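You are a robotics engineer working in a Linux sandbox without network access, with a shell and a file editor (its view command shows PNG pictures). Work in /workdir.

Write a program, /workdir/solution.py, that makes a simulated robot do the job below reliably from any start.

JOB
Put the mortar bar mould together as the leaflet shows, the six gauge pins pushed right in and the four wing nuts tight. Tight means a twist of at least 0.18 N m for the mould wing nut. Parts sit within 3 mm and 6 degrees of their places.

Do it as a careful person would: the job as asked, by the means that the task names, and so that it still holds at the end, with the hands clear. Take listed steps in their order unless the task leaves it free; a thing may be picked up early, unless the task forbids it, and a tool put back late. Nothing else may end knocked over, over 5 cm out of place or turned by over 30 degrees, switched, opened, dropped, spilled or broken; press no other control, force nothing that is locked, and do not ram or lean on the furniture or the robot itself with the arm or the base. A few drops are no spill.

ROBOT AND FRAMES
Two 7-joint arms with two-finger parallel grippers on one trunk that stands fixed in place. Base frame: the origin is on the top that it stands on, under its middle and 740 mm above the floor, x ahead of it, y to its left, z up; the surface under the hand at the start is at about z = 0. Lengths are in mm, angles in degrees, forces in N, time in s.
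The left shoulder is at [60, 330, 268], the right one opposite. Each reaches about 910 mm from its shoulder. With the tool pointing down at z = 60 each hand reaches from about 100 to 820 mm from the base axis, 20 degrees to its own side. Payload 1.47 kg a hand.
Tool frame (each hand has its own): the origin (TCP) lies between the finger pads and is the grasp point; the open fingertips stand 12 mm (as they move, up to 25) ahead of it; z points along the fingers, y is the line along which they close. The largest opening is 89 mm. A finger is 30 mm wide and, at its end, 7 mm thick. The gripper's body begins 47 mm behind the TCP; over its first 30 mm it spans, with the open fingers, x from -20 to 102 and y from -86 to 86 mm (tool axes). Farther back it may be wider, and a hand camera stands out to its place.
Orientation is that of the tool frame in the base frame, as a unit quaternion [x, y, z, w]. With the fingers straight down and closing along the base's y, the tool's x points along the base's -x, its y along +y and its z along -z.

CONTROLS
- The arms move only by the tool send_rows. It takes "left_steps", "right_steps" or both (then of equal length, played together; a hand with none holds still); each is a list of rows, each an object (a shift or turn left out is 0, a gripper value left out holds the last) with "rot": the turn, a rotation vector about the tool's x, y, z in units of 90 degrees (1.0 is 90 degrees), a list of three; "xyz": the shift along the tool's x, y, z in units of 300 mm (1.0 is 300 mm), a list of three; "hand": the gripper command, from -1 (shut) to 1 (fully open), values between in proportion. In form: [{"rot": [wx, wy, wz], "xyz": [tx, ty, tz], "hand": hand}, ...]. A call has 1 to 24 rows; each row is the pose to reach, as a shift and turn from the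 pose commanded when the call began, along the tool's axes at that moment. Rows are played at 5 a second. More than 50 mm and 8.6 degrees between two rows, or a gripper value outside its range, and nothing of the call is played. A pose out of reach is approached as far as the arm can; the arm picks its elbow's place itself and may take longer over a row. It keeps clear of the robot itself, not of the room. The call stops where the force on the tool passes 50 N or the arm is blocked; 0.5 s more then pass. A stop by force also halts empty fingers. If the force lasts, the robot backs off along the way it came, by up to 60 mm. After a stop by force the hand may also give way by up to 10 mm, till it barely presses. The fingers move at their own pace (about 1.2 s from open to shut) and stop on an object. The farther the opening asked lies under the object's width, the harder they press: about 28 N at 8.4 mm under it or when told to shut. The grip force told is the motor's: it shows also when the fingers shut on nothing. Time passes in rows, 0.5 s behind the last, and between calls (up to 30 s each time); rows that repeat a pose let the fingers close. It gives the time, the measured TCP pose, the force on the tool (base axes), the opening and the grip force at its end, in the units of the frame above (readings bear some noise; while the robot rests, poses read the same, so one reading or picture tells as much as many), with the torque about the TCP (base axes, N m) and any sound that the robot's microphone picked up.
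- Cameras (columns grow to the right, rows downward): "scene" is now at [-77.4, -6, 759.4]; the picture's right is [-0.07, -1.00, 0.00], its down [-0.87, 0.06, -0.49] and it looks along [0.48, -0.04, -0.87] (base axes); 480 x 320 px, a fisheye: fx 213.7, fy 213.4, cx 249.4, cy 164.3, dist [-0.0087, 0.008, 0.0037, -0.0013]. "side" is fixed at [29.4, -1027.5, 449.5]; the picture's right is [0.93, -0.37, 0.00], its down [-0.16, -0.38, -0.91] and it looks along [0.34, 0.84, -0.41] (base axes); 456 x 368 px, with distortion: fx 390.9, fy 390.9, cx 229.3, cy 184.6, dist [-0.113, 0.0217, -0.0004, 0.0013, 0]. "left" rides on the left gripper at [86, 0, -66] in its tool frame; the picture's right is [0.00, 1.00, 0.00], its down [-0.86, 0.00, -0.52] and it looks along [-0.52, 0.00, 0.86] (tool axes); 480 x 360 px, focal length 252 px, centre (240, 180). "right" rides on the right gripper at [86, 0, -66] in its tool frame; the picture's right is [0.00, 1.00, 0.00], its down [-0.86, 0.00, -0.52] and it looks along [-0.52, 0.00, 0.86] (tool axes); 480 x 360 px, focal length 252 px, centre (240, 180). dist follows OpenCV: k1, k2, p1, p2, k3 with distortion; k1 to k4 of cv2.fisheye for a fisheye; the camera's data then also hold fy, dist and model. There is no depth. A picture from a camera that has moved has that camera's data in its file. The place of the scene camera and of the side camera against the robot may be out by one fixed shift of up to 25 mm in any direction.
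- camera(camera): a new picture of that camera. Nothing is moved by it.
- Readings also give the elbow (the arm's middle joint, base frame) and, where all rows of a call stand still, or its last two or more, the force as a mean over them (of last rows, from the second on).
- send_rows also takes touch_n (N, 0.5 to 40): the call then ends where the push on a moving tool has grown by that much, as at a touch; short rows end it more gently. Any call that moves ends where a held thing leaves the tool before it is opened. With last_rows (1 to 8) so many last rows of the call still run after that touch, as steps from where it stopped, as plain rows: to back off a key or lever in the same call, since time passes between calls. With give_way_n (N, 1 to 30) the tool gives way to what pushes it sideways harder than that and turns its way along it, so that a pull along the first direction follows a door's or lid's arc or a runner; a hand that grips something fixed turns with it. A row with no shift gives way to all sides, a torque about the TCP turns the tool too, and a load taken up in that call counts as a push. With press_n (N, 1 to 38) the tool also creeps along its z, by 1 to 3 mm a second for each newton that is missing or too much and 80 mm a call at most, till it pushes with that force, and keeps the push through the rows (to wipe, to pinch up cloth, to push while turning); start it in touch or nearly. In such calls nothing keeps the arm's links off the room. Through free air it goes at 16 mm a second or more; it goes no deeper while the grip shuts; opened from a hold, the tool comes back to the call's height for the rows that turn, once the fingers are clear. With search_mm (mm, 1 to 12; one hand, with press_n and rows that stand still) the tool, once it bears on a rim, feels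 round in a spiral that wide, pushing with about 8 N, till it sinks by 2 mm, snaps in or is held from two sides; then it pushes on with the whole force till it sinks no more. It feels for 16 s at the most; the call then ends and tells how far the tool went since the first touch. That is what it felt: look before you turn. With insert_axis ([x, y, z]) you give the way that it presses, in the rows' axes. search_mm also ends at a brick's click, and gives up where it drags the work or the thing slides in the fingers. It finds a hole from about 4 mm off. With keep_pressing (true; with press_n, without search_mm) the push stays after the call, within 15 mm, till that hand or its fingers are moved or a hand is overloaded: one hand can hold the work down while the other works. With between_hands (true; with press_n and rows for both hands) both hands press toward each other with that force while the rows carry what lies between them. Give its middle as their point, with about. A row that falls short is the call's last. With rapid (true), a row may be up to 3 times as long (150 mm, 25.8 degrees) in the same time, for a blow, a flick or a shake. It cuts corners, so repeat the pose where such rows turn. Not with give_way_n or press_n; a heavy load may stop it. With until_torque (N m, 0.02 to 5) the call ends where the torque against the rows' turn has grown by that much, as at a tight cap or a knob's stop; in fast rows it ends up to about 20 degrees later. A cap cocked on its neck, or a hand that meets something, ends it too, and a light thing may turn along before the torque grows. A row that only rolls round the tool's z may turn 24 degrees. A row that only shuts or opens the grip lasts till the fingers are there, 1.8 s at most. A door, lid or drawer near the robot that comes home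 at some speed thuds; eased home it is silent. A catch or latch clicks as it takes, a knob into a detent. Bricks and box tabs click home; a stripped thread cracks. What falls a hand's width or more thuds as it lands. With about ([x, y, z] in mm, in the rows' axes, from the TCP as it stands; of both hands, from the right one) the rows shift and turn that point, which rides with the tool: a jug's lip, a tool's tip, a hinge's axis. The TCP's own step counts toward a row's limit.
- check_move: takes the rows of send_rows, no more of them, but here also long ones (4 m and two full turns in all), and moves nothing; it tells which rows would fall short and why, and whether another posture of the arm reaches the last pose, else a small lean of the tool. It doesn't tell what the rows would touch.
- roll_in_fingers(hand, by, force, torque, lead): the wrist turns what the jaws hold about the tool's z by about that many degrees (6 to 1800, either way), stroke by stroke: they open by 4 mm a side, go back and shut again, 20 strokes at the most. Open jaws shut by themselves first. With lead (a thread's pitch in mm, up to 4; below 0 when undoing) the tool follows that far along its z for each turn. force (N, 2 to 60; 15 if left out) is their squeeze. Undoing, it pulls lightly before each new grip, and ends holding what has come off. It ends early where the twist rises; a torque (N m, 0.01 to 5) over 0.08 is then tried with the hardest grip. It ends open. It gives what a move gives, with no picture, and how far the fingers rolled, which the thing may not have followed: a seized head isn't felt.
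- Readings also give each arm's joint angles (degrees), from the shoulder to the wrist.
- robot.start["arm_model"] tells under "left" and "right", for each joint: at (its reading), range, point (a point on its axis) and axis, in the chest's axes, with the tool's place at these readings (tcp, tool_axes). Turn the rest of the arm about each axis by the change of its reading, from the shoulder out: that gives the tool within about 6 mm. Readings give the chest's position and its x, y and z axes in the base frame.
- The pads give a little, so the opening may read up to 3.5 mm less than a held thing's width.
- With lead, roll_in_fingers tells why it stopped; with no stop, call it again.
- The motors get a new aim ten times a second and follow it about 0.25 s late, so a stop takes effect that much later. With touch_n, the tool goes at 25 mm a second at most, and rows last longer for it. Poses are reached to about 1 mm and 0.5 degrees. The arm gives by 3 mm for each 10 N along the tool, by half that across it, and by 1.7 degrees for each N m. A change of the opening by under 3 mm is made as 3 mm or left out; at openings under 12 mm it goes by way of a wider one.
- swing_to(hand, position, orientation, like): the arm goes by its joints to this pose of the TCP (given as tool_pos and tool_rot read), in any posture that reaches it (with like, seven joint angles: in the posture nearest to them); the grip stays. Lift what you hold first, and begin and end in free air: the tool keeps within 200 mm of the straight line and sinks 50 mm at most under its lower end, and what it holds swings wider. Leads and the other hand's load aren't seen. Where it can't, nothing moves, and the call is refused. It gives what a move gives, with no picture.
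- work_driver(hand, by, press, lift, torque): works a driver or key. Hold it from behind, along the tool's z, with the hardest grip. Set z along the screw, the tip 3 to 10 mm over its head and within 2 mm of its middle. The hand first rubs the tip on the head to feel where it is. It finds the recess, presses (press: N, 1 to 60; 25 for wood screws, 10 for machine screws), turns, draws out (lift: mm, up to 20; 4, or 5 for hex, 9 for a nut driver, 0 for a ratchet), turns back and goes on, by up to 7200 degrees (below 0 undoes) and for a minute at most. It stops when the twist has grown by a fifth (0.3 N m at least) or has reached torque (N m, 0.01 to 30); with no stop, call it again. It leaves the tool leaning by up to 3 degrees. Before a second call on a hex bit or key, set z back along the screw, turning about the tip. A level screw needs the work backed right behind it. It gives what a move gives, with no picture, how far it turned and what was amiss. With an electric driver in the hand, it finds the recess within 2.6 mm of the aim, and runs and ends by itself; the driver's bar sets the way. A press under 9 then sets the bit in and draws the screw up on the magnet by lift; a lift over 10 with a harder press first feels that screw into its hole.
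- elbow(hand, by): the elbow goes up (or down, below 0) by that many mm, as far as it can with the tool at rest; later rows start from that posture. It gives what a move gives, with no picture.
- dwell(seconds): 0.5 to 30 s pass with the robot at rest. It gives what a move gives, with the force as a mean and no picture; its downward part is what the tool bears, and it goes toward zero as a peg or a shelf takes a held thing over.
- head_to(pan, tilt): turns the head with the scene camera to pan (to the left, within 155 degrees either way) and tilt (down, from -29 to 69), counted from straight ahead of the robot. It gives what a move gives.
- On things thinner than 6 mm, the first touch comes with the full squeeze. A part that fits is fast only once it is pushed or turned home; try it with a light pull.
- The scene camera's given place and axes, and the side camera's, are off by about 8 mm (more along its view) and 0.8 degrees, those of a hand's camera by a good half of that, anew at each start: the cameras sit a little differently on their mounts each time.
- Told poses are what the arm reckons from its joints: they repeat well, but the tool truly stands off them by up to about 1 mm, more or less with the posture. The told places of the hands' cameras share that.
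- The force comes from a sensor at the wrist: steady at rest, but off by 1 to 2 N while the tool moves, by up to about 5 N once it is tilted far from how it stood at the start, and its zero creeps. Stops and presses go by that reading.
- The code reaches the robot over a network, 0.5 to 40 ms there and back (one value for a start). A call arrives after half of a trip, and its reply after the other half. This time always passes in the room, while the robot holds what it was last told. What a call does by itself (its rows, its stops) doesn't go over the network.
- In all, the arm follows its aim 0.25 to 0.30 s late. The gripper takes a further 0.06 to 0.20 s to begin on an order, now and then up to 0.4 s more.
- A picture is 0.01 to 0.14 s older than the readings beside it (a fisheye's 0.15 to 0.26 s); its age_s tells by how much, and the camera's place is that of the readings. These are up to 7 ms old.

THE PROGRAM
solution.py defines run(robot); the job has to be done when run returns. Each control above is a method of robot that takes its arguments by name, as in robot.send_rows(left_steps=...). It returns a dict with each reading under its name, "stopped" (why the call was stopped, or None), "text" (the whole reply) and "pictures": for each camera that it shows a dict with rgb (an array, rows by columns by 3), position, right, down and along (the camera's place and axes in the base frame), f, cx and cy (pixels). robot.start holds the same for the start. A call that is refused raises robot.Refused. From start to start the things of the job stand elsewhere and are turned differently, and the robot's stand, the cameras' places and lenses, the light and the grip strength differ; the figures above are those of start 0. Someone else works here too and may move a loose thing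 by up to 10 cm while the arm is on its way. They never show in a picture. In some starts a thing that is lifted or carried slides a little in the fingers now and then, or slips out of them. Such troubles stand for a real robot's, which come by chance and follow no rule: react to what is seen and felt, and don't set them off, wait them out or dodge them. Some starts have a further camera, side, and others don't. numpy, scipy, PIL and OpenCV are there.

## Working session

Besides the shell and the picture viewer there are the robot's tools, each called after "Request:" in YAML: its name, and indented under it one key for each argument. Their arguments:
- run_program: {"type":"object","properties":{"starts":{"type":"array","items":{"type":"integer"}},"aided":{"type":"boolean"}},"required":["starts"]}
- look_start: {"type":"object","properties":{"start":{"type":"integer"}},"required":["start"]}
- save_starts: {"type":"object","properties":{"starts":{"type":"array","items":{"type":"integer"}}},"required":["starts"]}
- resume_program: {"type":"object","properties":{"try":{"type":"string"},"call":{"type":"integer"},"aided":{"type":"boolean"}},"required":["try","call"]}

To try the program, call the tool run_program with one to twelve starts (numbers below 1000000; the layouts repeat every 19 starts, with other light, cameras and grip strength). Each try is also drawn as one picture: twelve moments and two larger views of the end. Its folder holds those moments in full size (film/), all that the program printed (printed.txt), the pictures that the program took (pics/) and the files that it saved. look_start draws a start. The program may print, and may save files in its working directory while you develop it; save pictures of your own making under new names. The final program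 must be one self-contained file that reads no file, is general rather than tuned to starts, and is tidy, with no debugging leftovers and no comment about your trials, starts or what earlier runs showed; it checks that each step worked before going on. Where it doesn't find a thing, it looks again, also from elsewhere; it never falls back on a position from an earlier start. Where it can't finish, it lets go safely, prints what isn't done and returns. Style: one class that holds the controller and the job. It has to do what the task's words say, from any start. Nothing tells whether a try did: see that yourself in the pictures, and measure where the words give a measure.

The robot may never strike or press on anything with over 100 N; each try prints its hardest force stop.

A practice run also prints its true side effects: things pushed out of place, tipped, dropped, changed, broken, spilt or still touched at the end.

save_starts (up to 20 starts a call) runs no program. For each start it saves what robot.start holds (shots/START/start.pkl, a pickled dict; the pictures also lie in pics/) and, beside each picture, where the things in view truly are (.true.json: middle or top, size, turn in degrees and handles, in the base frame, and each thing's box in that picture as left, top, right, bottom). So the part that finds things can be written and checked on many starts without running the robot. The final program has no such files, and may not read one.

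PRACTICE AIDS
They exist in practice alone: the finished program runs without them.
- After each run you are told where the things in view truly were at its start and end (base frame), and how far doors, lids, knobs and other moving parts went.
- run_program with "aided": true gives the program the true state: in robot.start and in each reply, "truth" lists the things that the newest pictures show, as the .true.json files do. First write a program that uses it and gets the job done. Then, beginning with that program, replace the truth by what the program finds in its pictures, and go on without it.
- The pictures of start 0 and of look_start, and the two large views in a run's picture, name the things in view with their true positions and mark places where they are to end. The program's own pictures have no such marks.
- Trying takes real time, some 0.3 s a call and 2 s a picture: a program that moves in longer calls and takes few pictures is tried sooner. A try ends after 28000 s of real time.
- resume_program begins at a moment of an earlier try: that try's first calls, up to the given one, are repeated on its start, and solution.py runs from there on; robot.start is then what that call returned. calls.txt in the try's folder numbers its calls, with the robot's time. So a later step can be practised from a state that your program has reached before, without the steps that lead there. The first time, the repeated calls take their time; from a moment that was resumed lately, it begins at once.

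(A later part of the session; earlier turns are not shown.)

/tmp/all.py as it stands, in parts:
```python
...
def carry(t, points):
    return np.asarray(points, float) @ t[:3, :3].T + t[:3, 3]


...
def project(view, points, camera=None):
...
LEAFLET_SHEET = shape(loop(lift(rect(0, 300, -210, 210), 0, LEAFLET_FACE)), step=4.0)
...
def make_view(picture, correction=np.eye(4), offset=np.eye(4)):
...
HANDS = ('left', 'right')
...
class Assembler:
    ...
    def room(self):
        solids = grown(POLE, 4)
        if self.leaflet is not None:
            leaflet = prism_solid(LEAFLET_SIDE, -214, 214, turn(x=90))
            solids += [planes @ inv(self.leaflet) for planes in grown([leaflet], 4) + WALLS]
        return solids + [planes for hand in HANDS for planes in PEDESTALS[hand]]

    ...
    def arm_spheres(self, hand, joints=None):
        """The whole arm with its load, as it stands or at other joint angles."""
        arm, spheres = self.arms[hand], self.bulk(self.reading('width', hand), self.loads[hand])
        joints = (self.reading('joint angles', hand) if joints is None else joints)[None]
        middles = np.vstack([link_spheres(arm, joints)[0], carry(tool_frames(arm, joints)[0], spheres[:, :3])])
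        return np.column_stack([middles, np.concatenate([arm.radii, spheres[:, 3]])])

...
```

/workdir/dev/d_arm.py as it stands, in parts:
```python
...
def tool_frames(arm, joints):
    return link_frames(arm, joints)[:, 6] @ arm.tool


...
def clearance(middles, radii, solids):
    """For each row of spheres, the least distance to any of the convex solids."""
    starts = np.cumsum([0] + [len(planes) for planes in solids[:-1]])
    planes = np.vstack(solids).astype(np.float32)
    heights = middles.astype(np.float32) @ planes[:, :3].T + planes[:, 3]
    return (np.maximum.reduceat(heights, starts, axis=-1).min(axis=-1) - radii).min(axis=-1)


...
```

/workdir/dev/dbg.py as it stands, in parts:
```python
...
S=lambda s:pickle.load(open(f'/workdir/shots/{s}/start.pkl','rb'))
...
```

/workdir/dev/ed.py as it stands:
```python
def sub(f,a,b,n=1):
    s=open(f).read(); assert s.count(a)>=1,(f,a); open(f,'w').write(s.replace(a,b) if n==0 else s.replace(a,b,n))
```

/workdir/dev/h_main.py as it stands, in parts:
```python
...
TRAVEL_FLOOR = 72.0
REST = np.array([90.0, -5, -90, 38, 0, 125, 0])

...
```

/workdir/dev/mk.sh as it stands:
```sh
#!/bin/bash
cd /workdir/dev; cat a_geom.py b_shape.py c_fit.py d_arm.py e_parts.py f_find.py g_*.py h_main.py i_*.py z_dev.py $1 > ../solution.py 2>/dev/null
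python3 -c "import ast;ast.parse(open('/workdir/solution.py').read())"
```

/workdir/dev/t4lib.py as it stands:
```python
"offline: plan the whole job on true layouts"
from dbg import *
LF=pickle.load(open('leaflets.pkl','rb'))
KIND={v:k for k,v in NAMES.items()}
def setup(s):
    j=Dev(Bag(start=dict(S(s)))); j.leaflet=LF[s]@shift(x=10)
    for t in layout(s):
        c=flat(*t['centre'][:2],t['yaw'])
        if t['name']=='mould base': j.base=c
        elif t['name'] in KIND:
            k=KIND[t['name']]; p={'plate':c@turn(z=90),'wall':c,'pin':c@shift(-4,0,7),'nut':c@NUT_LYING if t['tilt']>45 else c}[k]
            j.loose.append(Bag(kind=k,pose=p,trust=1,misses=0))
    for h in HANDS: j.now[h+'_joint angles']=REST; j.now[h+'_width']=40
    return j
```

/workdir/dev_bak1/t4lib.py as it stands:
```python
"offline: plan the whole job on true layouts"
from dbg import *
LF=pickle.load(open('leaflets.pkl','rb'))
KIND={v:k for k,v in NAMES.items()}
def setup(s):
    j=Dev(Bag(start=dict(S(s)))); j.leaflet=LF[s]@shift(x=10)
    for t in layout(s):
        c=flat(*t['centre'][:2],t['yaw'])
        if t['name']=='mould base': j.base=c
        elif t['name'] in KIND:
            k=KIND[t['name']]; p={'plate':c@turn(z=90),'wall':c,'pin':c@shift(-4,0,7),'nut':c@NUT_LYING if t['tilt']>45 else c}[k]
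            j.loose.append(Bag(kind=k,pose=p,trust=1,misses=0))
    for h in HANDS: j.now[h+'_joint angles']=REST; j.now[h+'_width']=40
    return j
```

```bash
cd /workdir/dev && cat e_parts.py; ls ../shots/16 ../shots/16/pics
```

```text
# ---------------------------------------------------------------- the parts
# base: origin under its middle, end plates run along y.  bars: origin under the middle, x along them,
# a plate's grooves face +y.  pin: origin on its axis at the head's shoulder, x to the tip.
# nut: origin under the hub, z along the thread, x along the wings.

BASE_TOP, BAR_HEIGHT, STUD_TOP = 12.0, 40.0, 65.0
MOULD_TOP = BASE_TOP + BAR_HEIGHT
STUDS = [(x, y) for x in (-86.0, 86.0) for y in (-91.0, 91.0)]
GROOVES = (-75.0, -25.0, 25.0, 75.0)
PIN_HOLES = (-50.0, 0.0, 50.0)
HALF = {'plate': (100.0, 6.0), 'wall': (82.5, 5.0)}
COUNT = {'plate': 2, 'wall': 4, 'pin': 6, 'nut': 4}
PIN_LYING = shift(z=7)
NUT_LYING = shift(y=10.5, z=6) @ turn(x=90)
NUT_ROLLS = (0, -7, 7, -14, 14)
PLACES = {
    'plate': [flat(-86, 0, -90, BASE_TOP), flat(86, 0, 90, BASE_TOP)],
    'wall': [flat(0, y, 0, BASE_TOP) for y in GROOVES],
    'pin': [flat(x, y, 180 * (x > 0), BASE_TOP + 20) for x in (-92, 92) for y in PIN_HOLES],
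    'nut': [flat(x, y, 0, MOULD_TOP) for x, y in STUDS],
}


def block(x0, x1, y0, y1, z0, z1):
    return prism_solid(rect(x0, x1, y0, y1), z0, z1)


def base_shape():
    slab = rect(-101.7, 101.7, -107.7, 107.7)
    rods = [((x, y, BASE_TOP + 3), (x, y, STUD_TOP - 2), 2.9) for x, y in STUDS]
    body = shape(prism_lines(slab, 0.4, BASE_TOP - 0.4), [prism_solid(slab, 0.4, BASE_TOP - 0.4)], rods, step=4.0)
    body.solids += [prism_solid(ngon(2.9, 6) + stud, BASE_TOP, STUD_TOP) for stud in STUDS]
    return body


def plate_shape(step=2.5, least=1):
    cuts = [x + side * 5.4 for x in GROOVES for side in (-1, 1)]
    outline = [(-99.9, -5.95), (99.9, -5.95), (99.9, 5.95)]
    for x in GROOVES[::-1]:
        outline += [(x + 5.4, 5.95), (x + 5.4, 3), (x - 5.4, 3), (x - 5.4, 5.95)]
    lines = prism_lines(np.array(outline + [(-99.9, 5.95)]), 0.1, 39.9)
    ends = [-99.9] + cuts + [99.9]
    solids = [block(-99.9, 99.9, -5.95, 3, 0.1, 39.9)]
    solids += [block(a, b, -5.95, 5.95, 0.1, 39.9) for a, b in zip(ends[::2], ends[1::2])]
    for x in (-91, 91):
        lines += loop(lift(ngon(3.5, 14) + (x, 0), 39.9))
    for x, y in itertools.product(PIN_HOLES, (-5.95, 5.95)):
        lines += loop(lift(ngon(3.1, 14), 0, shift(x, y, 20) @ turn(x=90)))
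    return shape(lines, solids, step=step, least=least)


def wall_shape(step=2.0, least=1):
    outline = rect(-82.4, 82.4, -4.9, 4.9)
    return shape(prism_lines(outline, 0.1, 39.9), [prism_solid(outline, 0.1, 39.9)], step=step, least=least)


def pin_shape():
    along = turn(y=90)
    head, shaft = ngon(8.0, 6, 30), ngon(3.0, 8)
    body = shape(prism_lines(0.98 * head, -15.8, -0.4, along) + loop(lift(ngon(1.8, 8), 23.8, along)),
                 [prism_solid(0.98 * head, -15.8, -0.4, along), prism_solid(ngon(2.9, 8), 0, 22, along)],
                 [((1, 0, 0), (21, 0, 0), 2.95)], step=1.2)
    body.brass = [np.vstack([lift(head, z, along) for z in (-16, 0)])]
    body.steel = [np.vstack([lift(shaft, z, along) for z in (0, 23)])]
    return body


def nut_shape():
    wing = np.array([(5.3, 2), (8, 2), (17.4, 11), (18, 17), (16.4, 20.2), (13, 21), (10.4, 19), (5.3, 11)])
    hub = ngon(6.0, 18)
    sides = [turn(x=90), turn(z=180) @ turn(x=90)]
    lines = loop(lift(hub, 0)) + loop(lift(hub, 11)) + loop(lift(ngon(3.0, 12), 11))
    for side, z in itertools.product(sides, (-1.5, 1.5)):
        lines += loop(lift(wing, z, side))[:-1]
    body = shape(lines, [prism_solid(hub, 0, 11)] + [prism_solid(wing, -1.5, 1.5, side) for side in sides],
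                 [((0, 0, 0.5), (0, 0, 10.5), 6.0)], step=1.2)
    body.brass = [np.vstack([lift(hub, z) for z in (0, 11)])]
    body.brass += [np.vstack([lift(wing, z, side) for z in (-1.5, 1.5)]) for side in sides]
    body.steel = []
    return body


SHAPES = {'base': base_shape(), 'plate': plate_shape(), 'wall': wall_shape(), 'pin': pin_shape(), 'nut': nut_shape()}
CLOSE_SHAPES = dict(SHAPES, plate=plate_shape(4.0, 8), wall=wall_shape(4.0, 14))
BOXES = {'plate': (-100, 100, -6, 6, 0, 40), 'wall': (-82.5, 82.5, -5, 5, 0, 40),
         'pin': (-16, 24, -8, 8, -7, 7), 'nut': (-18, 18, -6, 6, 0, 21)}


def middle(kind, pose):
    return carry(pose, np.reshape(BOXES[kind], (3, 2)).mean(axis=1))


def is_lying(kind, pose):
    return kind == 'nut' and abs(pose[2, 2]) < 0.5


def box_solid(box, pose):
    return block(*box) @ inv(pose)


def joined(bodies):
    """One shape made of (shape, frame) pairs."""
    return Bag(points=np.vstack([carry(t, b.points) for b, t in bodies]), step=4.0,
               tangents=np.vstack([b.tangents @ t[:3, :3].T for b, t in bodies]),
               owner=np.concatenate([b.owner for b, _ in bodies]),
               solids=[planes for b, t in bodies for planes in placed_solids(b, t)],
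               rods=[(carry(t, p), carry(t, q), r) for b, t in bodies for p, q, r in b.rods])


# The workplace, in the frame of the leaflet's foot: the leaflet leans in front of the bench's back wall.
LEAFLET_FACE = turn(y=-60)
LEAFLET_SIDE = np.array([(-3.0, 0), (200, 0), (200, 268), (150, 268)])
LEAFLET_SHEET = shape(loop(lift(rect(0, 300, -210, 210), 0, LEAFLET_FACE)), step=4.0)
BENCH = rect(-600, 190, -630, 630)
BENCH_TOP = np.array([[0.0, 0, 1, 0]])
WALLS = [np.array([[-1.0, 0, 0, 222], [0, 0, 1, -475]]), np.array([[-1.0, 0, 0, 292]]), np.array([[0.0, 1, 0, 780]])]


# ---------------------------------------------------------------- the gripper, and the robot's fixed parts

CAMERA_MOUNT = shift(86.1, 0, -65.5) @ turn(y=-31.12) @ turn(z=90)
SHOULDERS = {'left': np.array([60.0, 330.0]), 'right': np.array([60.0, -330.0])}
PEDESTALS = {hand: [prism_solid(ngon(52, 8) + xy, 0, 215), prism_solid(ngon(68, 8) + xy, 0, 12),
                    block(xy[0] - 100, xy[0], xy[1] - 25, xy[1] + 25, 0, 50)] for hand, xy in SHOULDERS.items()}
POLE = [prism_solid(ngon(54, 8), 0, 82), block(-95, 82, -26, 26, 78, 116),
        prism_solid(ngon(27, 8), 0, 760, shift(-5, 0, 100) @ turn(y=-15))]
STAND = [np.vstack([lift(ngon(radius, 12) + xy, z) for z in (0, top)])
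         for xy in SHOULDERS.values() for radius, top in ((72, 14), (56, 215))]
STAND += [np.vstack([lift(rect(-42, 60, y - 28, y + 28), z) for z in (0, 52)]) for y in (330, -330)]
STAND += [np.vstack([lift(ngon(56, 12), z) for z in (0, 82)]),
          np.vstack([lift(rect(-95, 84, -28, 28), z) for z in (76, 118)]),
          np.vstack([lift(ngon(30, 12), z, shift(-5, 0, 100) @ turn(y=-15)) for z in (0, 560)])]


def fingertip(width):
    """How far the fingertips stand ahead of the TCP at an opening."""
    return 24.8 - 55 + np.sqrt(55 ** 2 - ((width - 18) / 2) ** 2)


def finger_shape(width):
    """The stretches of the fingers' outline that the hand camera sees clearly."""
    tip, lines = fingertip(width), []
    for s in (1, -1):
        inner, outer = s * width / 2, s * (width / 2 + 6.9)
        lines += [((-11, inner, tip - 0.6), (11, inner, tip - 0.6)),
                  ((-15.1, inner, tip - 36), (-15.1, inner, tip - 6)),
                  ((15.1, outer, tip - 19), (15.1, outer, tip - 4)),
                  ((15.1, inner + s * 3.2, tip - 1.5), (15.1, inner + s * 6.2, tip - 1.5))]
    return shape(lines, step=1.0)


def finger_boxes(width):
    """Boxes (x0, x1, y0, y1, z0, z1) round the pads, their ribs and their hinges."""
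    tip, y = fingertip(width), width / 2
    boxes = [(-15.2, 15.2, y, y + 7, tip - 41, tip), (-11, 11, y + 5, y + 14, tip - 48, tip - 19),
             (-17, 19, y + 1, y + 22, tip - 70, tip - 41), (-17, 19, y + 8, y + 45, tip - 90, tip - 56)]
    return boxes + [(x0, x1, -y1, -y0, z0, z1) for x0, x1, y0, y1, z0, z1 in boxes]


def box_corners(box):
    return np.array(list(itertools.product(box[0:2], box[2:4], box[4:6])), float)


def hand_spheres(width):
    """Rows of (x, y, z, radius) in the tool's frame that fill the gripper and the wrist."""
    tip, y = fingertip(width), width / 2
    half = [(x, y + 3.5, tip - z, 3.5) for x in (-12.2, -4, 4, 12.2) for z in (3, 12, 22, 33)]
    half += [(0, y + 7, tip - 26, 7), (-6, y + 10, tip - 50, 12), (6, y + 10, tip - 50, 12),
             (0, y + 26, tip - 68, 17), (0, 30, -70, 23), (0, 16, -110, 37)]
    spheres = half + [(x, -v, z, r) for x, v, z, r in half]
    spheres += [(0, 0, -68, 23), (86, 0, -68, 19), (60, 0, -90, 12), (-40, 0, -84, 20), (-40, 0, -106, 20)]
    return np.array(spheres + [(0, 0, z, 42) for z in (-155, -200, -245)], float)


def load_spheres(kind, grip):
    """The same for a part that is held at grip (its frame in the tool's frame)."""
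    if kind in HALF:
        length, radius = HALF[kind]
        rows = [(x, 0, z, radius) for x in np.linspace(radius - length, length - radius, 9) for z in (radius, 34)]
    elif kind == 'pin':
        rows = [(-8, 0, 0, 7), (8, 0, 0, 3), (21, 0, 0, 3)]
    else:
        rows = [(0, 0, 6, 6), (-14, 0, 16, 4), (14, 0, 16, 4)]
    rows = np.array(rows, float)
    return np.column_stack([carry(grip, rows[:, :3]), rows[:, 3]])



def overlap(a, b):
    """Whether two sightings are of the same spot, so that only one of them can be right."""
    for one, other in ((a, b), (b, a)):
        inside = carry(inv(one.pose), middle(other.kind, other.pose))
        box = np.reshape(BOXES[one.kind], (3, 2))
        if np.all((inside > box[:, 0] - 14) & (inside < box[:, 1] + 14)):
            return True
    return False
../shots/16:
pics
start.pkl

../shots/16/pics:
000_left.json
000_left.png
000_left.true.json
000_right.json
000_right.png
000_right.true.json
000_scene.json
000_scene.png
000_scene.true.json
000_side.json
000_side.png
000_side.true.json
```

```bash
cd /workdir/dev && cat f_find.py
```

```text
# ---------------------------------------------------------------- finding things in pictures

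def make_view(picture, correction=np.eye(4), offset=np.eye(4)):
    axes = np.column_stack([picture['right'], picture['down'], picture['along']])
    told = offset @ frame(picture['position'], Rotation.from_matrix(axes).as_matrix())
    image = cv2.GaussianBlur(picture['rgb'].astype(np.float32), (0, 0), 0.6)
    logs = np.log(image + 8)
    return Bag(image=image, told=told, camera=told @ correction, tool=told @ inv(CAMERA_MOUNT),
               f=np.array([picture['f'], picture.get('fy', picture['f'])]), dist=picture.get('dist'),
               centre=np.array([picture['cx'], picture['cy']]) - 0.5, free=np.ones(image.shape[:2], np.float32),
               warm=logs[..., 0] - logs[..., 2], green=logs[..., 1] - logs[..., 0], light=logs.mean(axis=2))


def cover(view, corners, mask=None, value=0.0):
    """Paint over the outline of a convex body, given by its corners."""
    local = carry(inv(view.camera), corners)
    front, behind = local[local[:, 2] >= 10], local[local[:, 2] < 10]
    cuts = [a + (b - a) * (a[2] - 10) / (a[2] - b[2]) for a in front for b in behind]
    if len(front):
        pixels = project(view, np.vstack([front] + cuts), np.eye(4))
        hull = cv2.convexHull(np.clip(pixels * 8, -3e5, 3e5).astype(np.int32))
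        cv2.fillConvexPoly(view.free if mask is None else mask, hull, value, shift=3)


def cover_spheres(view, spheres):
    cube = box_corners((-1, 1, -1, 1, -1, 1))
    ball = np.vstack([cube * 0.62, np.eye(3) * 1.07, np.eye(3) * -1.07])
    for sphere in spheres:
        if carry(inv(view.camera), sphere[:3])[2] > 0.3 * sphere[3]:
            cover(view, sphere[:3] + ball * sphere[3])


def plane_grid(x_range, y_range, step, z=0.0):
    x, y = np.meshgrid(np.arange(*x_range, step), np.arange(*y_range, step), indexing='ij')
    return np.dstack([x, y, np.full(x.shape, z)]).astype(float)


def read(view, channel, points):
    """A channel's values at places in the room, and whether the picture shows these places."""
    pixels = project(view, points)
    shown = sample(view.free, pixels, cv2.BORDER_CONSTANT) > 0.99
    return sample(channel, pixels), shown & (carry(inv(view.camera), points)[..., 2] > 10)


def edge_evidence(view, pixels, along, blur=1.0):
    """0 to 1: whether the picture has an edge of that direction at these pixels."""
    cache = vars(view).setdefault('tensors', {})
    if blur not in cache:
        gx, gy = (cv2.Scharr(view.image, cv2.CV_32F, i, 1 - i) / 32 for i in (1, 0))
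        tensor = np.dstack([(gx * gx).mean(axis=2), (gx * gy).mean(axis=2), (gy * gy).mean(axis=2)])
        cache[blur] = cv2.GaussianBlur(tensor, (0, 0), blur)
    j = sample(cache[blur], pixels)
    u, v = along[..., 0], along[..., 1]
    across = np.sqrt(np.maximum(j[..., 0] * v * v - 2 * j[..., 1] * u * v + j[..., 2] * u * u, 0))
    lengthwise = np.sqrt(np.maximum(j[..., 0] * u * u + 2 * j[..., 1] * u * v + j[..., 2] * v * v, 0))
    strength = np.maximum(across - 1.3 * lengthwise - 0.5, 0)
    return strength / (strength + 3)


def edge_scores(view, points, tangents, locals_, blur):
    """The edge evidence of the same samples under many frames, as seen from the camera."""
    turned = np.swapaxes(locals_[:, :3, :3], 1, 2)
    placed = points @ turned + locals_[:, None, :3, 3]
    pixels = project(view, placed, np.eye(4))
    along = unit(project(view, placed + tangents @ turned, np.eye(4)) - pixels)
    return edge_evidence(view, pixels, along, blur), pixels


def spot_base(view, around=None):
    """The green base, roughly: a frame that may be out by a quarter turn."""
    step = 4.0
    grid = plane_grid((-100, 900), (-700, 700), step, BASE_TOP)
    (green, shown), (light, _) = (read(view, channel, grid) for channel in (view.green, view.light))
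    shown &= light > np.log(20)
    near = shown & (np.linalg.norm(grid - ((330, 0, 0) if around is None else around), axis=2) < 400)
    if near.sum() < 500:
        return None
    is_green = shown & (green > np.percentile(green[near], 25) + 0.2)
    is_green = ndimage.binary_opening(ndimage.binary_closing(is_green, iterations=4), iterations=6)
    labels, count = ndimage.label(is_green)
    patches = [grid[labels == i + 1] for i in range(count)]
    patches = [p for p in patches if 0.3 < len(p) * step ** 2 / (204 * 216) < 1.4]
    if not patches:
        return None
    origin = np.zeros(3) if around is None else around
    patch = max(patches, key=lambda p: min(len(p) * step ** 2, 43000) - 20 * np.linalg.norm(p.mean(axis=0) - origin))
    (x, y), _, yaw = cv2.minAreaRect(patch[:, :2].astype(np.float32))
    return flat(x, y, yaw)


def leaflet_match(views, poses):
    """How well the leaflet's light sheet and dark figures show at each of the poses (-1 to 1)."""
    up, side = np.meshgrid(np.arange(8, 300, 14.0), np.arange(-203, 210, 14.0), indexing='ij')
    dark = (np.abs(side + 128) < 50) & (np.abs(up - 62) < 52)
    for y, x, wide, high in ((24, 62, 75, 46), (150, 185, 50, 28), (48, 188, 30, 18), (-55, 190, 38, 24)):
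        dark |= np.abs(side - y) / wide + np.abs(up - x) / high < 1
    places = carry_all(poses @ LEAFLET_FACE, np.column_stack([up.ravel(), side.ravel(), np.zeros(up.size)]))
    total = 0
    for view in views:
        blur = 6 * view.f[0] / np.linalg.norm(places.mean(axis=(0, 1)) - view.camera[:3, 3])
        value, shown = read(view, cv2.GaussianBlur(np.exp(view.light), (0, 0), blur), places)
        count = np.maximum(shown.sum(axis=1, keepdims=True), 1)
        a, b = ((c - (c * shown).sum(axis=1, keepdims=True) / count) * shown for c in (value, -1.0 * dark.ravel()))
        total += (a * b).sum(1) / np.sqrt(((a * a).sum(1) + 1) * ((b * b).sum(1) + 15))
    return total / len(views)


def settle_leaflet(views, pose):
    for size in (16, 12, 8, 4, 2):
        poses = np.array([pose @ flat(size * i, size * j, size * k / 4)
                          for i, j, k in itertools.product((-1, 0, 1), repeat=3)])
        match = leaflet_match(views, poses)
        pose = poses[match.argmax()]
    return Bag(pose=pose, match=float(match.max()))


def spot_leaflet(views, base):
    """The leaflet's foot, with x pointing away from its reader; it stands somewhere behind the base."""
    leads = []
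    for yaw in np.arange(-120, 121, 7.5):
        poses = np.array([flat(*base[:2, 3], yaw) @ shift(x, y)
                          for x in range(130, 440, 24) for y in range(-240, 241, 24)])
        match = leaflet_match(views[-1:], poses)
        leads.append((match.max(), poses[match.argmax()]))
    leads.sort(key=lambda lead: -lead[0])
    return max((settle_leaflet(views, pose) for _, pose in leads[:5]), key=lambda found: found.match)


def guess_camera(views):
    """The hand camera's shift on its mount, roughly, from the fingers' outline at several openings."""
    offsets = np.array(list(itertools.product(np.arange(-18, 19, 1.5), np.arange(-18, 19, 1.5), range(-15, 16, 3))))
    locals_ = np.repeat(inv(CAMERA_MOUNT)[None], len(offsets), axis=0)
    locals_[:, :3, 3] -= offsets
    total = 0
    for view in views:
        body = finger_shape(view.width)
        evidence, pixels = edge_scores(view, body.points[::3], body.tangents[::3], locals_, 1.8)
        pads = [(x, s * (view.width / 2 + 3), fingertip(view.width) - z) for s in (1, -1)
                for x, z in ((15, 5), (15, 15), (0, 4), (-11, 5), (-11, 20))]
        light = sample(view.light, project(view, carry_all(locals_, pads), np.eye(4)))
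        total += evidence.mean(axis=1) - 0.3 * light.mean(axis=1)
    return shift(*offsets[total.argmax()])


def fit_level(view, body, pose, pivot, blockers, spread, reaches, roll=0.0):
    """Fit a thing that rests on something level: shift, turn, a little height, and maybe a roll about its own z."""
    blockers = [planes @ view.camera for planes in blockers]

    def place(x):
        return shift(*pivot) @ flat(*x[:4]) @ shift(*-pivot) @ pose

    result = fit(lambda x: [(view, body, inv(view.camera) @ place(x) @ turn(z=roll + sum(x[4:])), blockers, False)],
                 spread, reaches)
    result.pose, result.roll = place(result.x), roll + sum(result.x[4:])
    return result


def fit_flat(view, kind, pose, blockers, spread, reaches, rolls=NUT_ROLLS):
    """The pose found is a level one; a lying nut may have rolled from it till a wing touches the bench."""
    rolls, spread = (rolls, spread + (3,)) if is_lying(kind, pose) else ((0,), spread)
    fits = [fit_level(view, SHAPES[kind], pose, middle(kind, pose), blockers, spread, reaches, roll) for roll in rolls]
    result = max(fits, key=lambda found: found.score)
    result.kind = kind
    return result


def bar_merit(view, kind, pose, blockers, least_ends=2):
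    """0 to 1: how well a bar's ends, its other edges and its colour show where they should."""
    local = inv(view.camera) @ pose
    edges = seen_edges(view, SHAPES[kind], local, [planes @ view.camera for planes in blockers])
    found, contrast = find_edges(view, edges, 2)
    good = (np.abs(found) < 0.9) * np.clip((contrast - 1.5) / 4, 0, 1)
    length = HALF[kind][0]
    x, z = edges.points[:, 0], edges.points[:, 2]
    ends = [good[at_end].mean() for at_end in (x > length - 0.5, x < 0.5 - length) if at_end.sum() >= 3]
    line = carry(pose, [(v, -1.5 * (kind == 'plate'), BAR_HEIGHT) for v in np.linspace(-0.8, 0.8, 17) * length])
    warm, shown = read(view, view.warm, line)
    if shown.mean() < 0.5 or len(ends) < least_ends or (z > 39).sum() < 40:
        return 0.0
    grey = np.mean(np.clip((view.bench_warm - warm[shown]) / 0.15, 0, 1))
    return float(grey * (good.mean() + min(ends)) / 2)


def groove_side(view, pose):
    """Above 0 if a plate's grooves are on its +y side, below 0 if on the other."""
    contrast = []
    for side in (1, -1):
        grooves = [(x + d, side * 4.7, BAR_HEIGHT) for x in GROOVES for d in (-2.5, 2.5)]
        lands = [(x + 4.2 * d, side * 4.7, BAR_HEIGHT) for x in GROOVES for d in (-2.5, 2.5)]
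        (a, shown), (b, also) = (read(view, view.image, carry(pose, p)) for p in (grooves, lands))
        both = shown & also
        contrast.append(np.linalg.norm((a - b)[both].mean(axis=0)) if both.any() else 0.0)
    return (contrast[0] - contrast[1]) / (sum(contrast) + 6)


def find_bars(view, blockers=(), around=None):
    """Upright walls and end plates: every long straight edge is tried as a bar's top edge."""
    grey = np.clip(np.exp(view.light) - 8 + 60 * (view.warm - view.bench_warm), 0, 255)
    detector = cv2.createLineSegmentDetector(cv2.LSD_REFINE_STD, 0.8, 0.6, 1.2)
    channels = (grey, view.image[..., 2], np.clip(150 + 300 * (view.warm - view.bench_warm), 0, 255))
    segments = [detector.detect(c.astype(np.uint8))[0] for c in channels]
    segments = np.vstack([np.zeros((0, 1, 4))] + [s for s in segments if s is not None]).reshape(-1, 2, 2)
    segments = segments[sample(view.open, segments.mean(axis=1)) > 0.5]
    guesses = []
    for a, b in on_plane(view, segments, BAR_HEIGHT):
        span = np.linalg.norm(b - a)
        if not 30 < span < 230 or (around is not None and np.linalg.norm((a + b)[:2] / 2 - around[:2]) > 230):
            continue
        line = flat(*(a + b)[:2] / 2, np.degrees(np.arctan2(b[1] - a[1], b[0] - a[0])))
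        for (kind, (length, half)), side in itertools.product(HALF.items(), (1, -1)):
            slack = max(length - span / 2, 0) + 6
            poses = np.array([line @ shift(x, side * half) for x in np.arange(-slack, slack, 3.0)])
            guesses.append((kind,) + rate_bars(view, kind, poses))
    tried, bars = [], []
    for kind, merit, pose in sorted(guesses, key=lambda g: -g[1])[:60]:
        if merit < 0.2 or any(k == kind and gap(p, pose) < 5 for k, p in tried) or len(tried) > 20:
            continue
        tried.append((kind, pose))
        bar = fit_flat(view, kind, pose, blockers, spread=(4, 4, 3, 0.3), reaches=(3, 2, 1.5))
        if kind == 'plate':
            pose = bar.pose @ turn(z=180 * (groove_side(view, bar.pose) < 0))
            bar = fit_flat(view, kind, pose, blockers, spread=(2, 2, 1, 0.3), reaches=(2, 1.5))
        bar.merit, bar.whole = bar_merit(view, kind, bar.pose, blockers), True
        bars.append(bar)
    kept = []
    for bar in sorted(bars, key=lambda b: -b.merit):
        overlaps = any(np.all(np.abs(carry(inv(k.pose), bar.pose[:3, 3])[:2]) < (120, 30)) for k in kept)
        if bar.merit > 0.4 and not overlaps:
            kept.append(bar)
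    return kept


def rate_bars(view, kind, poses):
    """The best of some guesses at a bar, by the edges and the greyness of its top and by its foot."""
    length, half = HALF[kind]
    xs = np.linspace(-0.95, 0.95, 12) * length
    near = np.sign(carry(inv(poses[0]), view.camera[:3, 3])[1]) * half
    sides = [(x, y, z) for y, z in ((half, BAR_HEIGHT), (-half, BAR_HEIGHT), (near, 0)) for x in xs]
    ends = [(s * length, y * half, BAR_HEIGHT) for s in (1, -1) for y in (-0.4, 0, 0.4)]
    tangents = np.array([(1, 0, 0)] * len(sides) + [(0, 1, 0)] * len(ends), float)
    evidence, _ = edge_scores(view, np.array(sides + ends), tangents, inv(view.camera) @ poses, 1.0)
    top = np.array([(x, -0.2 * half, BAR_HEIGHT) for x in xs]) @ np.swapaxes(poses[:, :3, :3], 1, 2)
    pixels = project(view, top + poses[:, None, :3, 3])
    grey = np.clip((view.bench_warm - sample(view.warm, pixels)) / 0.15, 0, 1)
    grey *= sample(view.open, pixels, cv2.BORDER_CONSTANT)
    merit = grey.mean(axis=1) * (0.65 * evidence[:, :len(sides)].mean(1) + 0.35 * evidence[:, len(sides):].mean(1))
    return float(merit.max()), poses[merit.argmax()]


def silhouette(view, pieces, pose, corner, size, zoom):
    canvas = np.zeros((size[1] * zoom, size[0] * zoom), np.uint8)
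    for piece in pieces:
        pixels = (project(view, carry(pose, piece)) - corner + 0.5) * zoom - 0.5
        cv2.fillConvexPoly(canvas, cv2.convexHull((pixels * 16).astype(np.int32)), 255, shift=4)
    return cv2.resize(canvas, tuple(size), interpolation=cv2.INTER_AREA) / 255.0


def brass_map(view):
    """0 to 1: much warmer than the bench, or glaring pale yellow next to such a spot."""
    brass = np.clip((view.warm - view.bench_warm - 0.14) / 0.24, 0, 1)
    around = cv2.medianBlur(np.clip(view.light * 45, 0, 255).astype(np.uint8), 41) / 45
    glare = np.clip((view.light - around - 0.07) / 0.08, 0, 1) * np.clip((view.warm / view.bench_warm - 0.5) * 3, 0, 1)
    return np.maximum(brass, glare * ndimage.binary_dilation(brass > 0.5, iterations=7))


def shows_brass(view, kind, pose):
    """Whether a pin or nut on the mould has the colour of brass for a good part."""
    drawn = silhouette(view, SHAPES[kind].brass, pose, (0, 0), view.free.shape[::-1], 1) * view.free > 0.5
    return drawn.sum() > 10 and np.mean(view.warm[drawn] > 0.5) > 0.2


def brass_match(view, kind, pose, brass, corner):
    """How well a pin or nut at pose explains a patch of the brass map, and the shift (px) that would help."""
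    size, body = brass.shape[::-1], SHAPES[kind]
    window = np.s_[corner[1]:corner[1] + size[1], corner[0]:corner[0] + size[0]]
    drawn = silhouette(view, body.brass, pose, corner, size, 3) * view.free[window]
    merit = np.minimum(drawn, brass).sum() / max(np.maximum(drawn, brass).sum(), 1)
    if kind == 'pin':
        shaft = carry(pose, [(x, y, 0.5) for x in (8, 12, 16, 20) for y in (-1, 1)])
        warm, shown = read(view, view.warm, shaft)
        shown &= ~hidden(shaft, view.camera[:3, 3], placed_solids(body, pose)[:1])
        grey = np.clip((view.bench_warm - warm[shown]) / 0.15, 0, 1)
        merit += 0.3 * (grey.sum() + 0.5) / (len(grey) + 1) - 0.17
    if drawn.sum() < 3:
        return 0.0, np.zeros(2)
    return merit, (np.array(ndimage.center_of_mass(brass)) - ndimage.center_of_mass(drawn))[::-1]


BRASS_RESTS = [('pin', shift(x=8) @ PIN_LYING, 360, 0), ('nut', np.eye(4), 180, 0)]
BRASS_RESTS += [('nut', NUT_LYING, 360, roll) for roll in (0, -13, 13)]


def find_brass(view, blockers=(), around=None):
    """Pins, standing nuts and lying nuts on the bench, told apart by their outlines."""
    brass = brass_map(view) * view.open
    labels, _ = ndimage.label(ndimage.binary_dilation(brass > 0.5, iterations=2))
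    things = []
    for i, box in enumerate(ndimage.find_objects(labels)):
        pixel = np.array(ndimage.center_of_mass(brass[box] * (labels[box] == i + 1)))[::-1]
        pixel += (box[1].start, box[0].start)
        spot = on_plane(view, pixel, 8.0)
        scale = view.f[0] / carry(inv(view.camera), spot)[2]
        area = (brass[box] * (labels[box] == i + 1)).sum() / scale ** 2
        if not 70 < area < 900 or scale < 0.4 or (around is not None and np.linalg.norm((spot - around)[:2]) > 150):
            continue
        low = np.maximum(pixel - 34 * scale, 0).astype(int)
        window = np.s_[low[1]:int(pixel[1] + 34 * scale), low[0]:int(pixel[0] + 34 * scale)]
        own = labels[window] == i + 1
        patch = np.maximum(brass[window] * own, ndimage.binary_fill_holes(own & (brass[window] > 0.5)) * 0.9)
        options = []
        for kind, rest, yaws, roll in BRASS_RESTS:
            rated = []
            for yaw in range(0, yaws, 15):
                pose = flat(spot[0], spot[1], yaw) @ rest
                aside = brass_match(view, kind, pose @ turn(z=roll), patch, low)[1]
                pose = shift(*(on_plane(view, pixel + aside, 8.0) - spot)) @ pose
                rated.append((brass_match(view, kind, pose @ turn(z=roll), patch, low)[0], pose))
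            for merit, pose in sorted(rated, key=lambda r: -r[0])[:2]:
                options.append(Bag(kind=kind, pose=pose, roll=roll, merit=merit))
        lead = max(option.merit for option in options)
        fitted = []
        for option in options:
            if option.merit > lead - 0.12:
                thing = fit_flat(view, option.kind, option.pose, blockers, (2, 2, 10, 0.3), (2.5, 2, 1.5), [option.roll])
                thing.merit = brass_match(view, thing.kind, thing.pose @ turn(z=thing.roll), patch, low)[0]
                thing.merit += 0.2 * (thing.score - 0.7)
                fitted.append(thing)
        thing = max(fitted, key=lambda t: t.merit)
        thing.whole = bool(np.all(view.open[window][ndimage.binary_dilation(own)] > 0.5)) and \
            min(box[0].start, box[1].start, brass.shape[0] - box[0].stop, brass.shape[1] - box[1].stop) > 0
        if thing.merit > 0.4:
            things.append(thing)
    return things
```

```bash
cd /workdir/dev && cat > e7.py <<'E'
from t4lib import *
from PIL import Image
ims=[]
for s in (16,10):
    j=setup(s)
    for cam in ('scene','side'):
        if cam not in S(s)['pictures']: continue
        v=make_view(S(s)['pictures'][cam]); im=cv2.resize(S(s)['pictures'][cam]['rgb'],None,fx=2,fy=2,interpolation=cv2.INTER_CUBIC)
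        if cam=='scene':
          for p in project(v,carry(j.leaflet,LEAFLET_SHEET.points)): cv2.circle(im,tuple((p*2+.5).astype(int)),1,(255,0,0),-1)
          ims.append(im)
Image.fromarray(np.vstack(ims)).save('../pics/s.png')
E
python3 e7.py
```

```text
(no output)
```

View /workdir/pics/s.png

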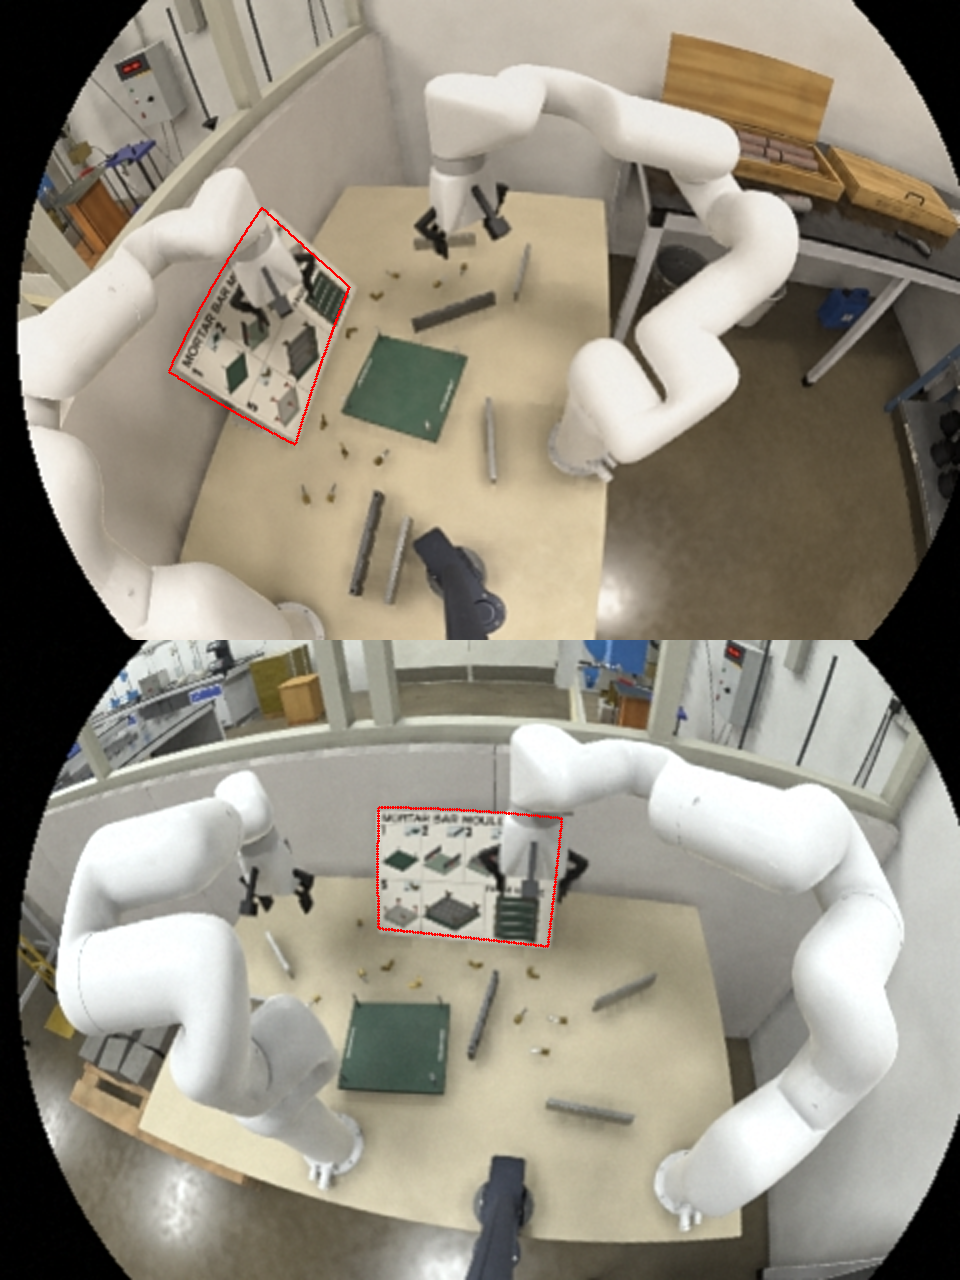

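```bash
cd /workdir/dev && cat > t17.py <<'E'
from t4lib import *
J=[setup(s) for s in range(19)]
for q in ([90,-5,-90,38,0,125,0],[90,0,-90,38,0,125,0],[90,3,-90,38,0,125,0],[90,-5,-80,38,0,125,0],[90,0,-90,45,0,125,0],[90,0,-90,48,0,120,0],[90,0,-90,55,0,115,0]):
  for_hand={}
  for h in HANDS:
    c=[]
    for j in J:
        sp=j.arm_spheres(h,np.array(q,float))[3:]; c.append(min(clearance(sp[None,:,:3],sp[:,3],j.room()[:7])[0],999))
    for_hand[h]=np.round(np.sort(c)[:4]); T=tool_frames(J[0].arms[h],np.array([q],float))[0]
    print(q,h,for_hand[h],T[:3,3].round(),T[:3,2].round(2),'low',(sp[:,2]-sp[:,3])[-40:].min().round())
E
python3 t17.py; cat d_arm.py
```

```text
[90, -5, -90, 38, 0, 125, 0] left [18. 29. 43. 71.] [407. 364. 663.] [ 0.29 -0.08 -0.95] low 634.0
[90, -5, -90, 38, 0, 125, 0] right [-2. 25. 29. 51.] [ 407. -365.  663.] [ 0.29  0.08 -0.95] low 639.0
[90, 0, -90, 38, 0, 125, 0] left [ 36.  50.  74. 102.] [407. 330. 665.] [ 0.29 -0.   -0.96] low 638.0
[90, 0, -90, 38, 0, 125, 0] right [29. 36. 55. 85.] [ 407. -330.  665.] [ 0.29 -0.   -0.96] low 638.0
[90, 3, -90, 38, 0, 125, 0] left [ 39.  69.  92. 121.] [407. 309. 664.] [ 0.29  0.05 -0.96] low 639.0
[90, 3, -90, 38, 0, 125, 0] right [ 39.  48.  73. 101.] [ 407. -309.  664.] [ 0.29 -0.05 -0.96] low 636.0
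[90, -5, -80, 38, 0, 125, 0] left [ 30.  75.  99. 127.] [402. 304. 669.] [ 0.29 -0.13 -0.95] low 640.0
[90, -5, -80, 38, 0, 125, 0] right [30. 55. 59. 80.] [ 402. -305.  669.] [ 0.29  0.13 -0.95] low 644.0
[90, 0, -90, 45, 0, 125, 0] left [36. 36. 59. 88.] [418. 330. 628.] [ 0.17 -0.   -0.98] low 602.0
[90, 0, -90, 45, 0, 125, 0] right [15. 36. 40. 86.] [ 417. -330.  628.] [ 0.17  0.   -0.98] low 602.0
[90, 0, -90, 48, 0, 120, 0] left [22. 36. 46. 74.] [441. 330. 622.] [ 0.21 -0.   -0.98] low 596.0
[90, 0, -90, 48, 0, 120, 0] right [ 2. 26. 36. 86.] [ 441. -330.  622.] [ 0.21  0.   -0.98] low 596.0
[90, 0, -90, 55, 0, 115, 0] left [ 3. 26. 36. 55.] [466. 330. 591.] [ 0.17 -0.   -0.98] low 565.0
[90, 0, -90, 55, 0, 115, 0] right [-17.   6.  36.  86.] [ 466. -330.  591.] [ 0.17  0.   -0.98] low 565.0
# ---------------------------------------------------------------- the arm: kinematics and bulk

def arm_from(model, chest):
    axes, points = carry(frame(axes=chest[:3, :3]), model['axis']), carry(chest, model['point'])
    cross = np.array([np.cross(np.eye(3), a) for a in unit(axes)])
    tool = chest @ frame(model['tcp'], Rotation.from_matrix(np.array(model['tool_axes']).T).as_matrix())
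    arm = Bag(at=np.array(model['at'], float), limits=np.array(model['range'], float), axes=unit(axes),
              points=points, cross=cross, tool=tool, roll=np.sign(axes[6] @ tool[:3, 2]))
    # Spheres (link, middle, radius), laid out on the arm as it stands with all joints at 0.
    zero = link_frames(arm, np.zeros((1, 7)))[0]
    at_zero = np.array([carry(zero[i], points[i]) for i in range(7)])
    shoulder, elbow, wrist = at_zero[1], at_zero[3], at_zero[5]
    out = np.array([0.0, np.sign(shoulder[1]), 0.0])
    spheres = [(0, shoulder, 52), (1, shoulder - 68 * out, 50), (1, shoulder - 65 * out + 100 * UP, 50),
               (1, shoulder + 140 * UP, 50), (2, shoulder + 220 * UP, 50), (2, elbow, 52),
               (3, elbow + 62 * out, 50), (3, elbow + 62 * out + (-77, 0, 75), 50),
               (3, wrist - 215 * UP, 50), (4, wrist - 140 * UP, 46), (4, wrist - 70 * UP + 45 * out, 42),
               (4, wrist + 48 * out, 42), (5, wrist, 42)]
    arm.link = np.array([s[0] for s in spheres])
    arm.middles = np.array([carry(inv(zero[s[0]]), s[1]) for s in spheres])
    arm.radii = np.array([s[2] for s in spheres], float)
    return arm


def link_frames(arm, joints):
    """How each link has moved from the model's posture, for many postures at once."""
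    angle = np.radians(joints - arm.at)[..., None, None]
    spin = np.eye(3) + np.sin(angle) * arm.cross + (1 - np.cos(angle)) * (arm.cross @ arm.cross)
    links = np.zeros(joints.shape + (4, 4))
    links[..., :3, :3] = spin
    links[..., :3, 3] = arm.points - (spin @ arm.points[..., None])[..., 0]
    links[..., 3, 3] = 1
    for i in range(1, 7):
        links[:, i] = links[:, i - 1] @ links[:, i]
    return links


def tool_frames(arm, joints):
    return link_frames(arm, joints)[:, 6] @ arm.tool


def link_spheres(arm, joints):
    links = link_frames(arm, joints)[:, arm.link]
    return (links[..., :3, :3] @ arm.middles[..., None])[..., 0] + links[..., :3, 3]



def solve(arm, goals, joints, rounds):
    """Newton steps toward the tool frames, with the third joint held; also tells which postures got there."""
    joints = np.array(joints, float)
    for _ in range(rounds):
        links = link_frames(arm, joints)
        tools = links[:, 6] @ arm.tool
        axes = (links[..., :3, :3] @ arm.axes[..., None])[..., 0]
        points = (links[..., :3, :3] @ arm.points[..., None])[..., 0] + links[..., :3, 3]
        jacobian = np.concatenate([np.cross(axes, tools[:, None, :3, 3] - points), 250 * axes], axis=2)
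        jacobian[:, 2] = 0
        twist = np.cross(tools[:, :3, :3], goals[:, :3, :3], axis=1).sum(axis=2) / 2
        miss = np.concatenate([goals[:, :3, 3] - tools[:, :3, 3], 250 * twist], axis=1)
        step = np.linalg.solve(jacobian @ np.swapaxes(jacobian, 1, 2) + 30 * np.eye(7), jacobian @ miss[..., None])
        joints += np.degrees(step[..., 0]) / np.maximum(np.abs(step).max(axis=1) / 0.45, 1)
    return joints, (np.linalg.norm(miss, axis=1) < 0.5) & (np.sum(tools[:, :3, :3] * goals[:, :3, :3], (1, 2)) > 2.9)


def postures(arm, goals):
    """For each tool frame, postures with the elbow swung out by different amounts, and which of them are real."""
    way = goals[:, :3, 3] - 247 * goals[:, :3, 2] - arm.points[0]
    azimuth = np.arctan2(way[:, 1], way[:, 0])
    lean = np.arctan2(goals[:, 0, 2] * np.cos(azimuth) + goals[:, 1, 2] * np.sin(azimuth), -goals[:, 2, 2])
    out, up = np.hypot(way[:, 0], way[:, 1]) - 76 * np.cos(lean), way[:, 2] - 76 * np.sin(lean)
    bend = np.arccos(np.clip((out ** 2 + up ** 2 - 298 ** 2 - 351 ** 2) / (2 * 298 * 351), -0.99, 0.97))
    joints = np.zeros((len(goals), 7))
    joints[:, 0] = np.degrees(azimuth) * arm.axes[0, 2]
    joints[:, 1] = np.degrees(np.arctan2(out, up) - np.arctan2(351 * np.sin(bend), 298 + 351 * np.cos(bend))) - 10
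    joints[:, 3] = np.degrees(bend) + 23
    joints[:, 5] = 180 - np.degrees(lean) - joints[:, 1] - joints[:, 3]
    rest = np.swapaxes(tool_frames(arm, joints)[:, :3, :3], 1, 2) @ goals[:, :3, :3]
    joints[:, 6] = np.degrees(np.arctan2(rest[:, 1, 0] - rest[:, 0, 1], rest[:, 0, 0] + rest[:, 1, 1])) * arm.roll
    found = [solve(arm, goals, joints, 9)]
    for sign in (1, -1):
        joints = found[0][0].copy()
        for swivel in (22, 45, 70):
            joints[:, 2] = sign * swivel
            found.append(solve(arm, goals, joints, 6))
            joints = found[-1][0].copy()
    return wrap(np.stack([f[0] for f in found], axis=1)), np.stack([f[1] for f in found], axis=1)


def strain(arm, joints):
    """How awkward postures are: near a joint's end, a straight elbow or wrist, or swung far out."""
    room = np.minimum(joints - arm.limits[:, 0], arm.limits[:, 1] - joints)
    room[..., 3] = np.minimum(room[..., 3], joints[..., 3] - 30)
    room[..., 5] = np.minimum(room[..., 5], np.abs(joints[..., 5]) - 6)
    cost = (np.maximum(30 - room, 0) ** 2).sum(axis=-1) / 200 + (joints[..., 2] / 60) ** 2
    return np.where(room.min(axis=-1) > 5, cost, np.inf)


def grown(solids, margin):
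    return [planes - (0, 0, 0, margin) for planes in solids]


def clearance(middles, radii, solids):
    """For each row of spheres, the least distance to any of the convex solids."""
    starts = np.cumsum([0] + [len(planes) for planes in solids[:-1]])
    planes = np.vstack(solids).astype(np.float32)
    heights = middles.astype(np.float32) @ planes[:, :3].T + planes[:, 3]
    return (np.maximum.reduceat(heights, starts, axis=-1).min(axis=-1) - radii).min(axis=-1)


def sphere_gap(middles, radii, others, other_radii):
    squares = (middles ** 2).sum(axis=-1)[..., None] + (others ** 2).sum(axis=-1)[..., None, :]
    apart = np.sqrt(np.maximum(squares - 2 * middles @ np.swapaxes(others, -1, -2), 0))
    return (apart - radii[:, None] - other_radii).min(axis=(-1, -2))


def carry_all(frames, points):
    return np.asarray(points, float) @ np.swapaxes(frames[..., :3, :3], -1, -2) + frames[..., None, :3, 3]
```

```bash
cd /workdir/dev && python3 - <<'E'
from ed import sub
sub('h_main.py',"REST = np.array([90.0, -5, -90, 38, 0, 125, 0])","REST = np.array([90.0, 0, -90, 38, 0, 125, 0])")
E
./mk.sh rf.py; cat rf.py; (timeout 300 python3 t4.py 1 5 9 12 > o1.txt 2>&1 &) ; timeout 300 python3 t4.py 14 15 11 8 2>&1; sleep 15; cat o1.txt
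```

```text
def run(robot):
    spy=Spy(robot); j=Dev(spy); spy.job=j; j.work(); j.say('end')
14 13s plL10(0,0) plR2(2,0) waR10(0,0) waR0(0,0) waL0(1,0) waR6(5,1) piR0(1,1) piR0(1,1) piR2(2,1) piL0(2,1) piR0(3,1) piR0(3,1) lyR0(0,0)[1,4] lyL0(1,0) lyL0(2,1) lyL0(3,2)[3,4]
15 22s plL0(0,0) plR0(1,0) waR10(0,0) waR0(0,0) waL0(1,0) DRAGr(1,[ 2. 44.],0)[2] waR10(0,0) piR0(1,1) piR0(1,1) piR0(1,1) piR0(1,1) piR0(2,1) piR0(2,2) nuR4(0,0) lyR0(1,1) lyR0(2,1) lyL1(2,1)
11 21s plR0(2,0) plL11(3,0) waL0(1,0) waR0(1,0) waR0(0,0) waR10(0,0) piR0(1,1) piR0(1,1) piR0(2,1) piR0(2,1) RELAY-piR14(23,1) piR0(2,1) NOPICK pin [] nuR4(0,0) lyR0(1,1) lyR0(1,1)[3,4] lyR0(2,2)
8 11s plR0(1,0) plR10(1,0) waR10(0,0) waR10(1,0) waL0(1,0) waL10(2,0) piL0(2,1) piL0(2,1) piL0(2,1) piL0(2,1) piR0(2,1) piL4(4,2) lyR0(2,1)[1,4] lyR0(2,1) lyL2(3,0) lyL0(4,2)
1 27s plL10(0,0) plL0(0,0) waL10(0,0) waR0(2,0) waR18(5,1) DRAGr(1,[43. 10.],3)[1] waR0(0,0) piR0(1,1) piR0(1,1) piR0(2,1) piR2(2,1) piL4(4,1) RELAY-piL15(23,1) piL0(1,1) nuL0(0,0) lyR2(2,0) lyR0(1,1) RELAY-lyR8(23,3) lyR3(3,1)
5 17s plL10(0,0) plR0(1,0) waR10(1,0) waL10(1,0) waL10(0,0) waL0(2,1) piL0(1,1) piL0(2,1) piL0(2,1) piR2(3,1) RELAY-piL0(21,1) piR0(2,1) NOPICK pin [] lyL0(2,1) lyL0(1,1) lyL0(1,1) lyR3(4,1)
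9 21s plL0(0,0) plL0(0,0) waR0(1,0) waL16(2,0) waL18(6,1) DRAGl(1,[  2. -53.],8)[3] waL10(1,0) piL0(1,1) piL0(2,1) piR0(2,1) piR2(2,1) piR0(2,1) NOPICK pin [] nuR4(1,0) lyR2(1,0) lyL0(2,1) RELAY-lyL0(21,3) lyL3(3,1)
12 17s plL0(1,0) plR0(1,0) waL10(1,0) waL10(0,0) waL10(0,0) waR10(2,0) piL0(2,1) piL0(1,1) piL0(1,1) piL0(4,3) NOPICK pin [] nuL4(0,0) lyL0(1,0) lyL0(1,0) lyL4(7,1)
```

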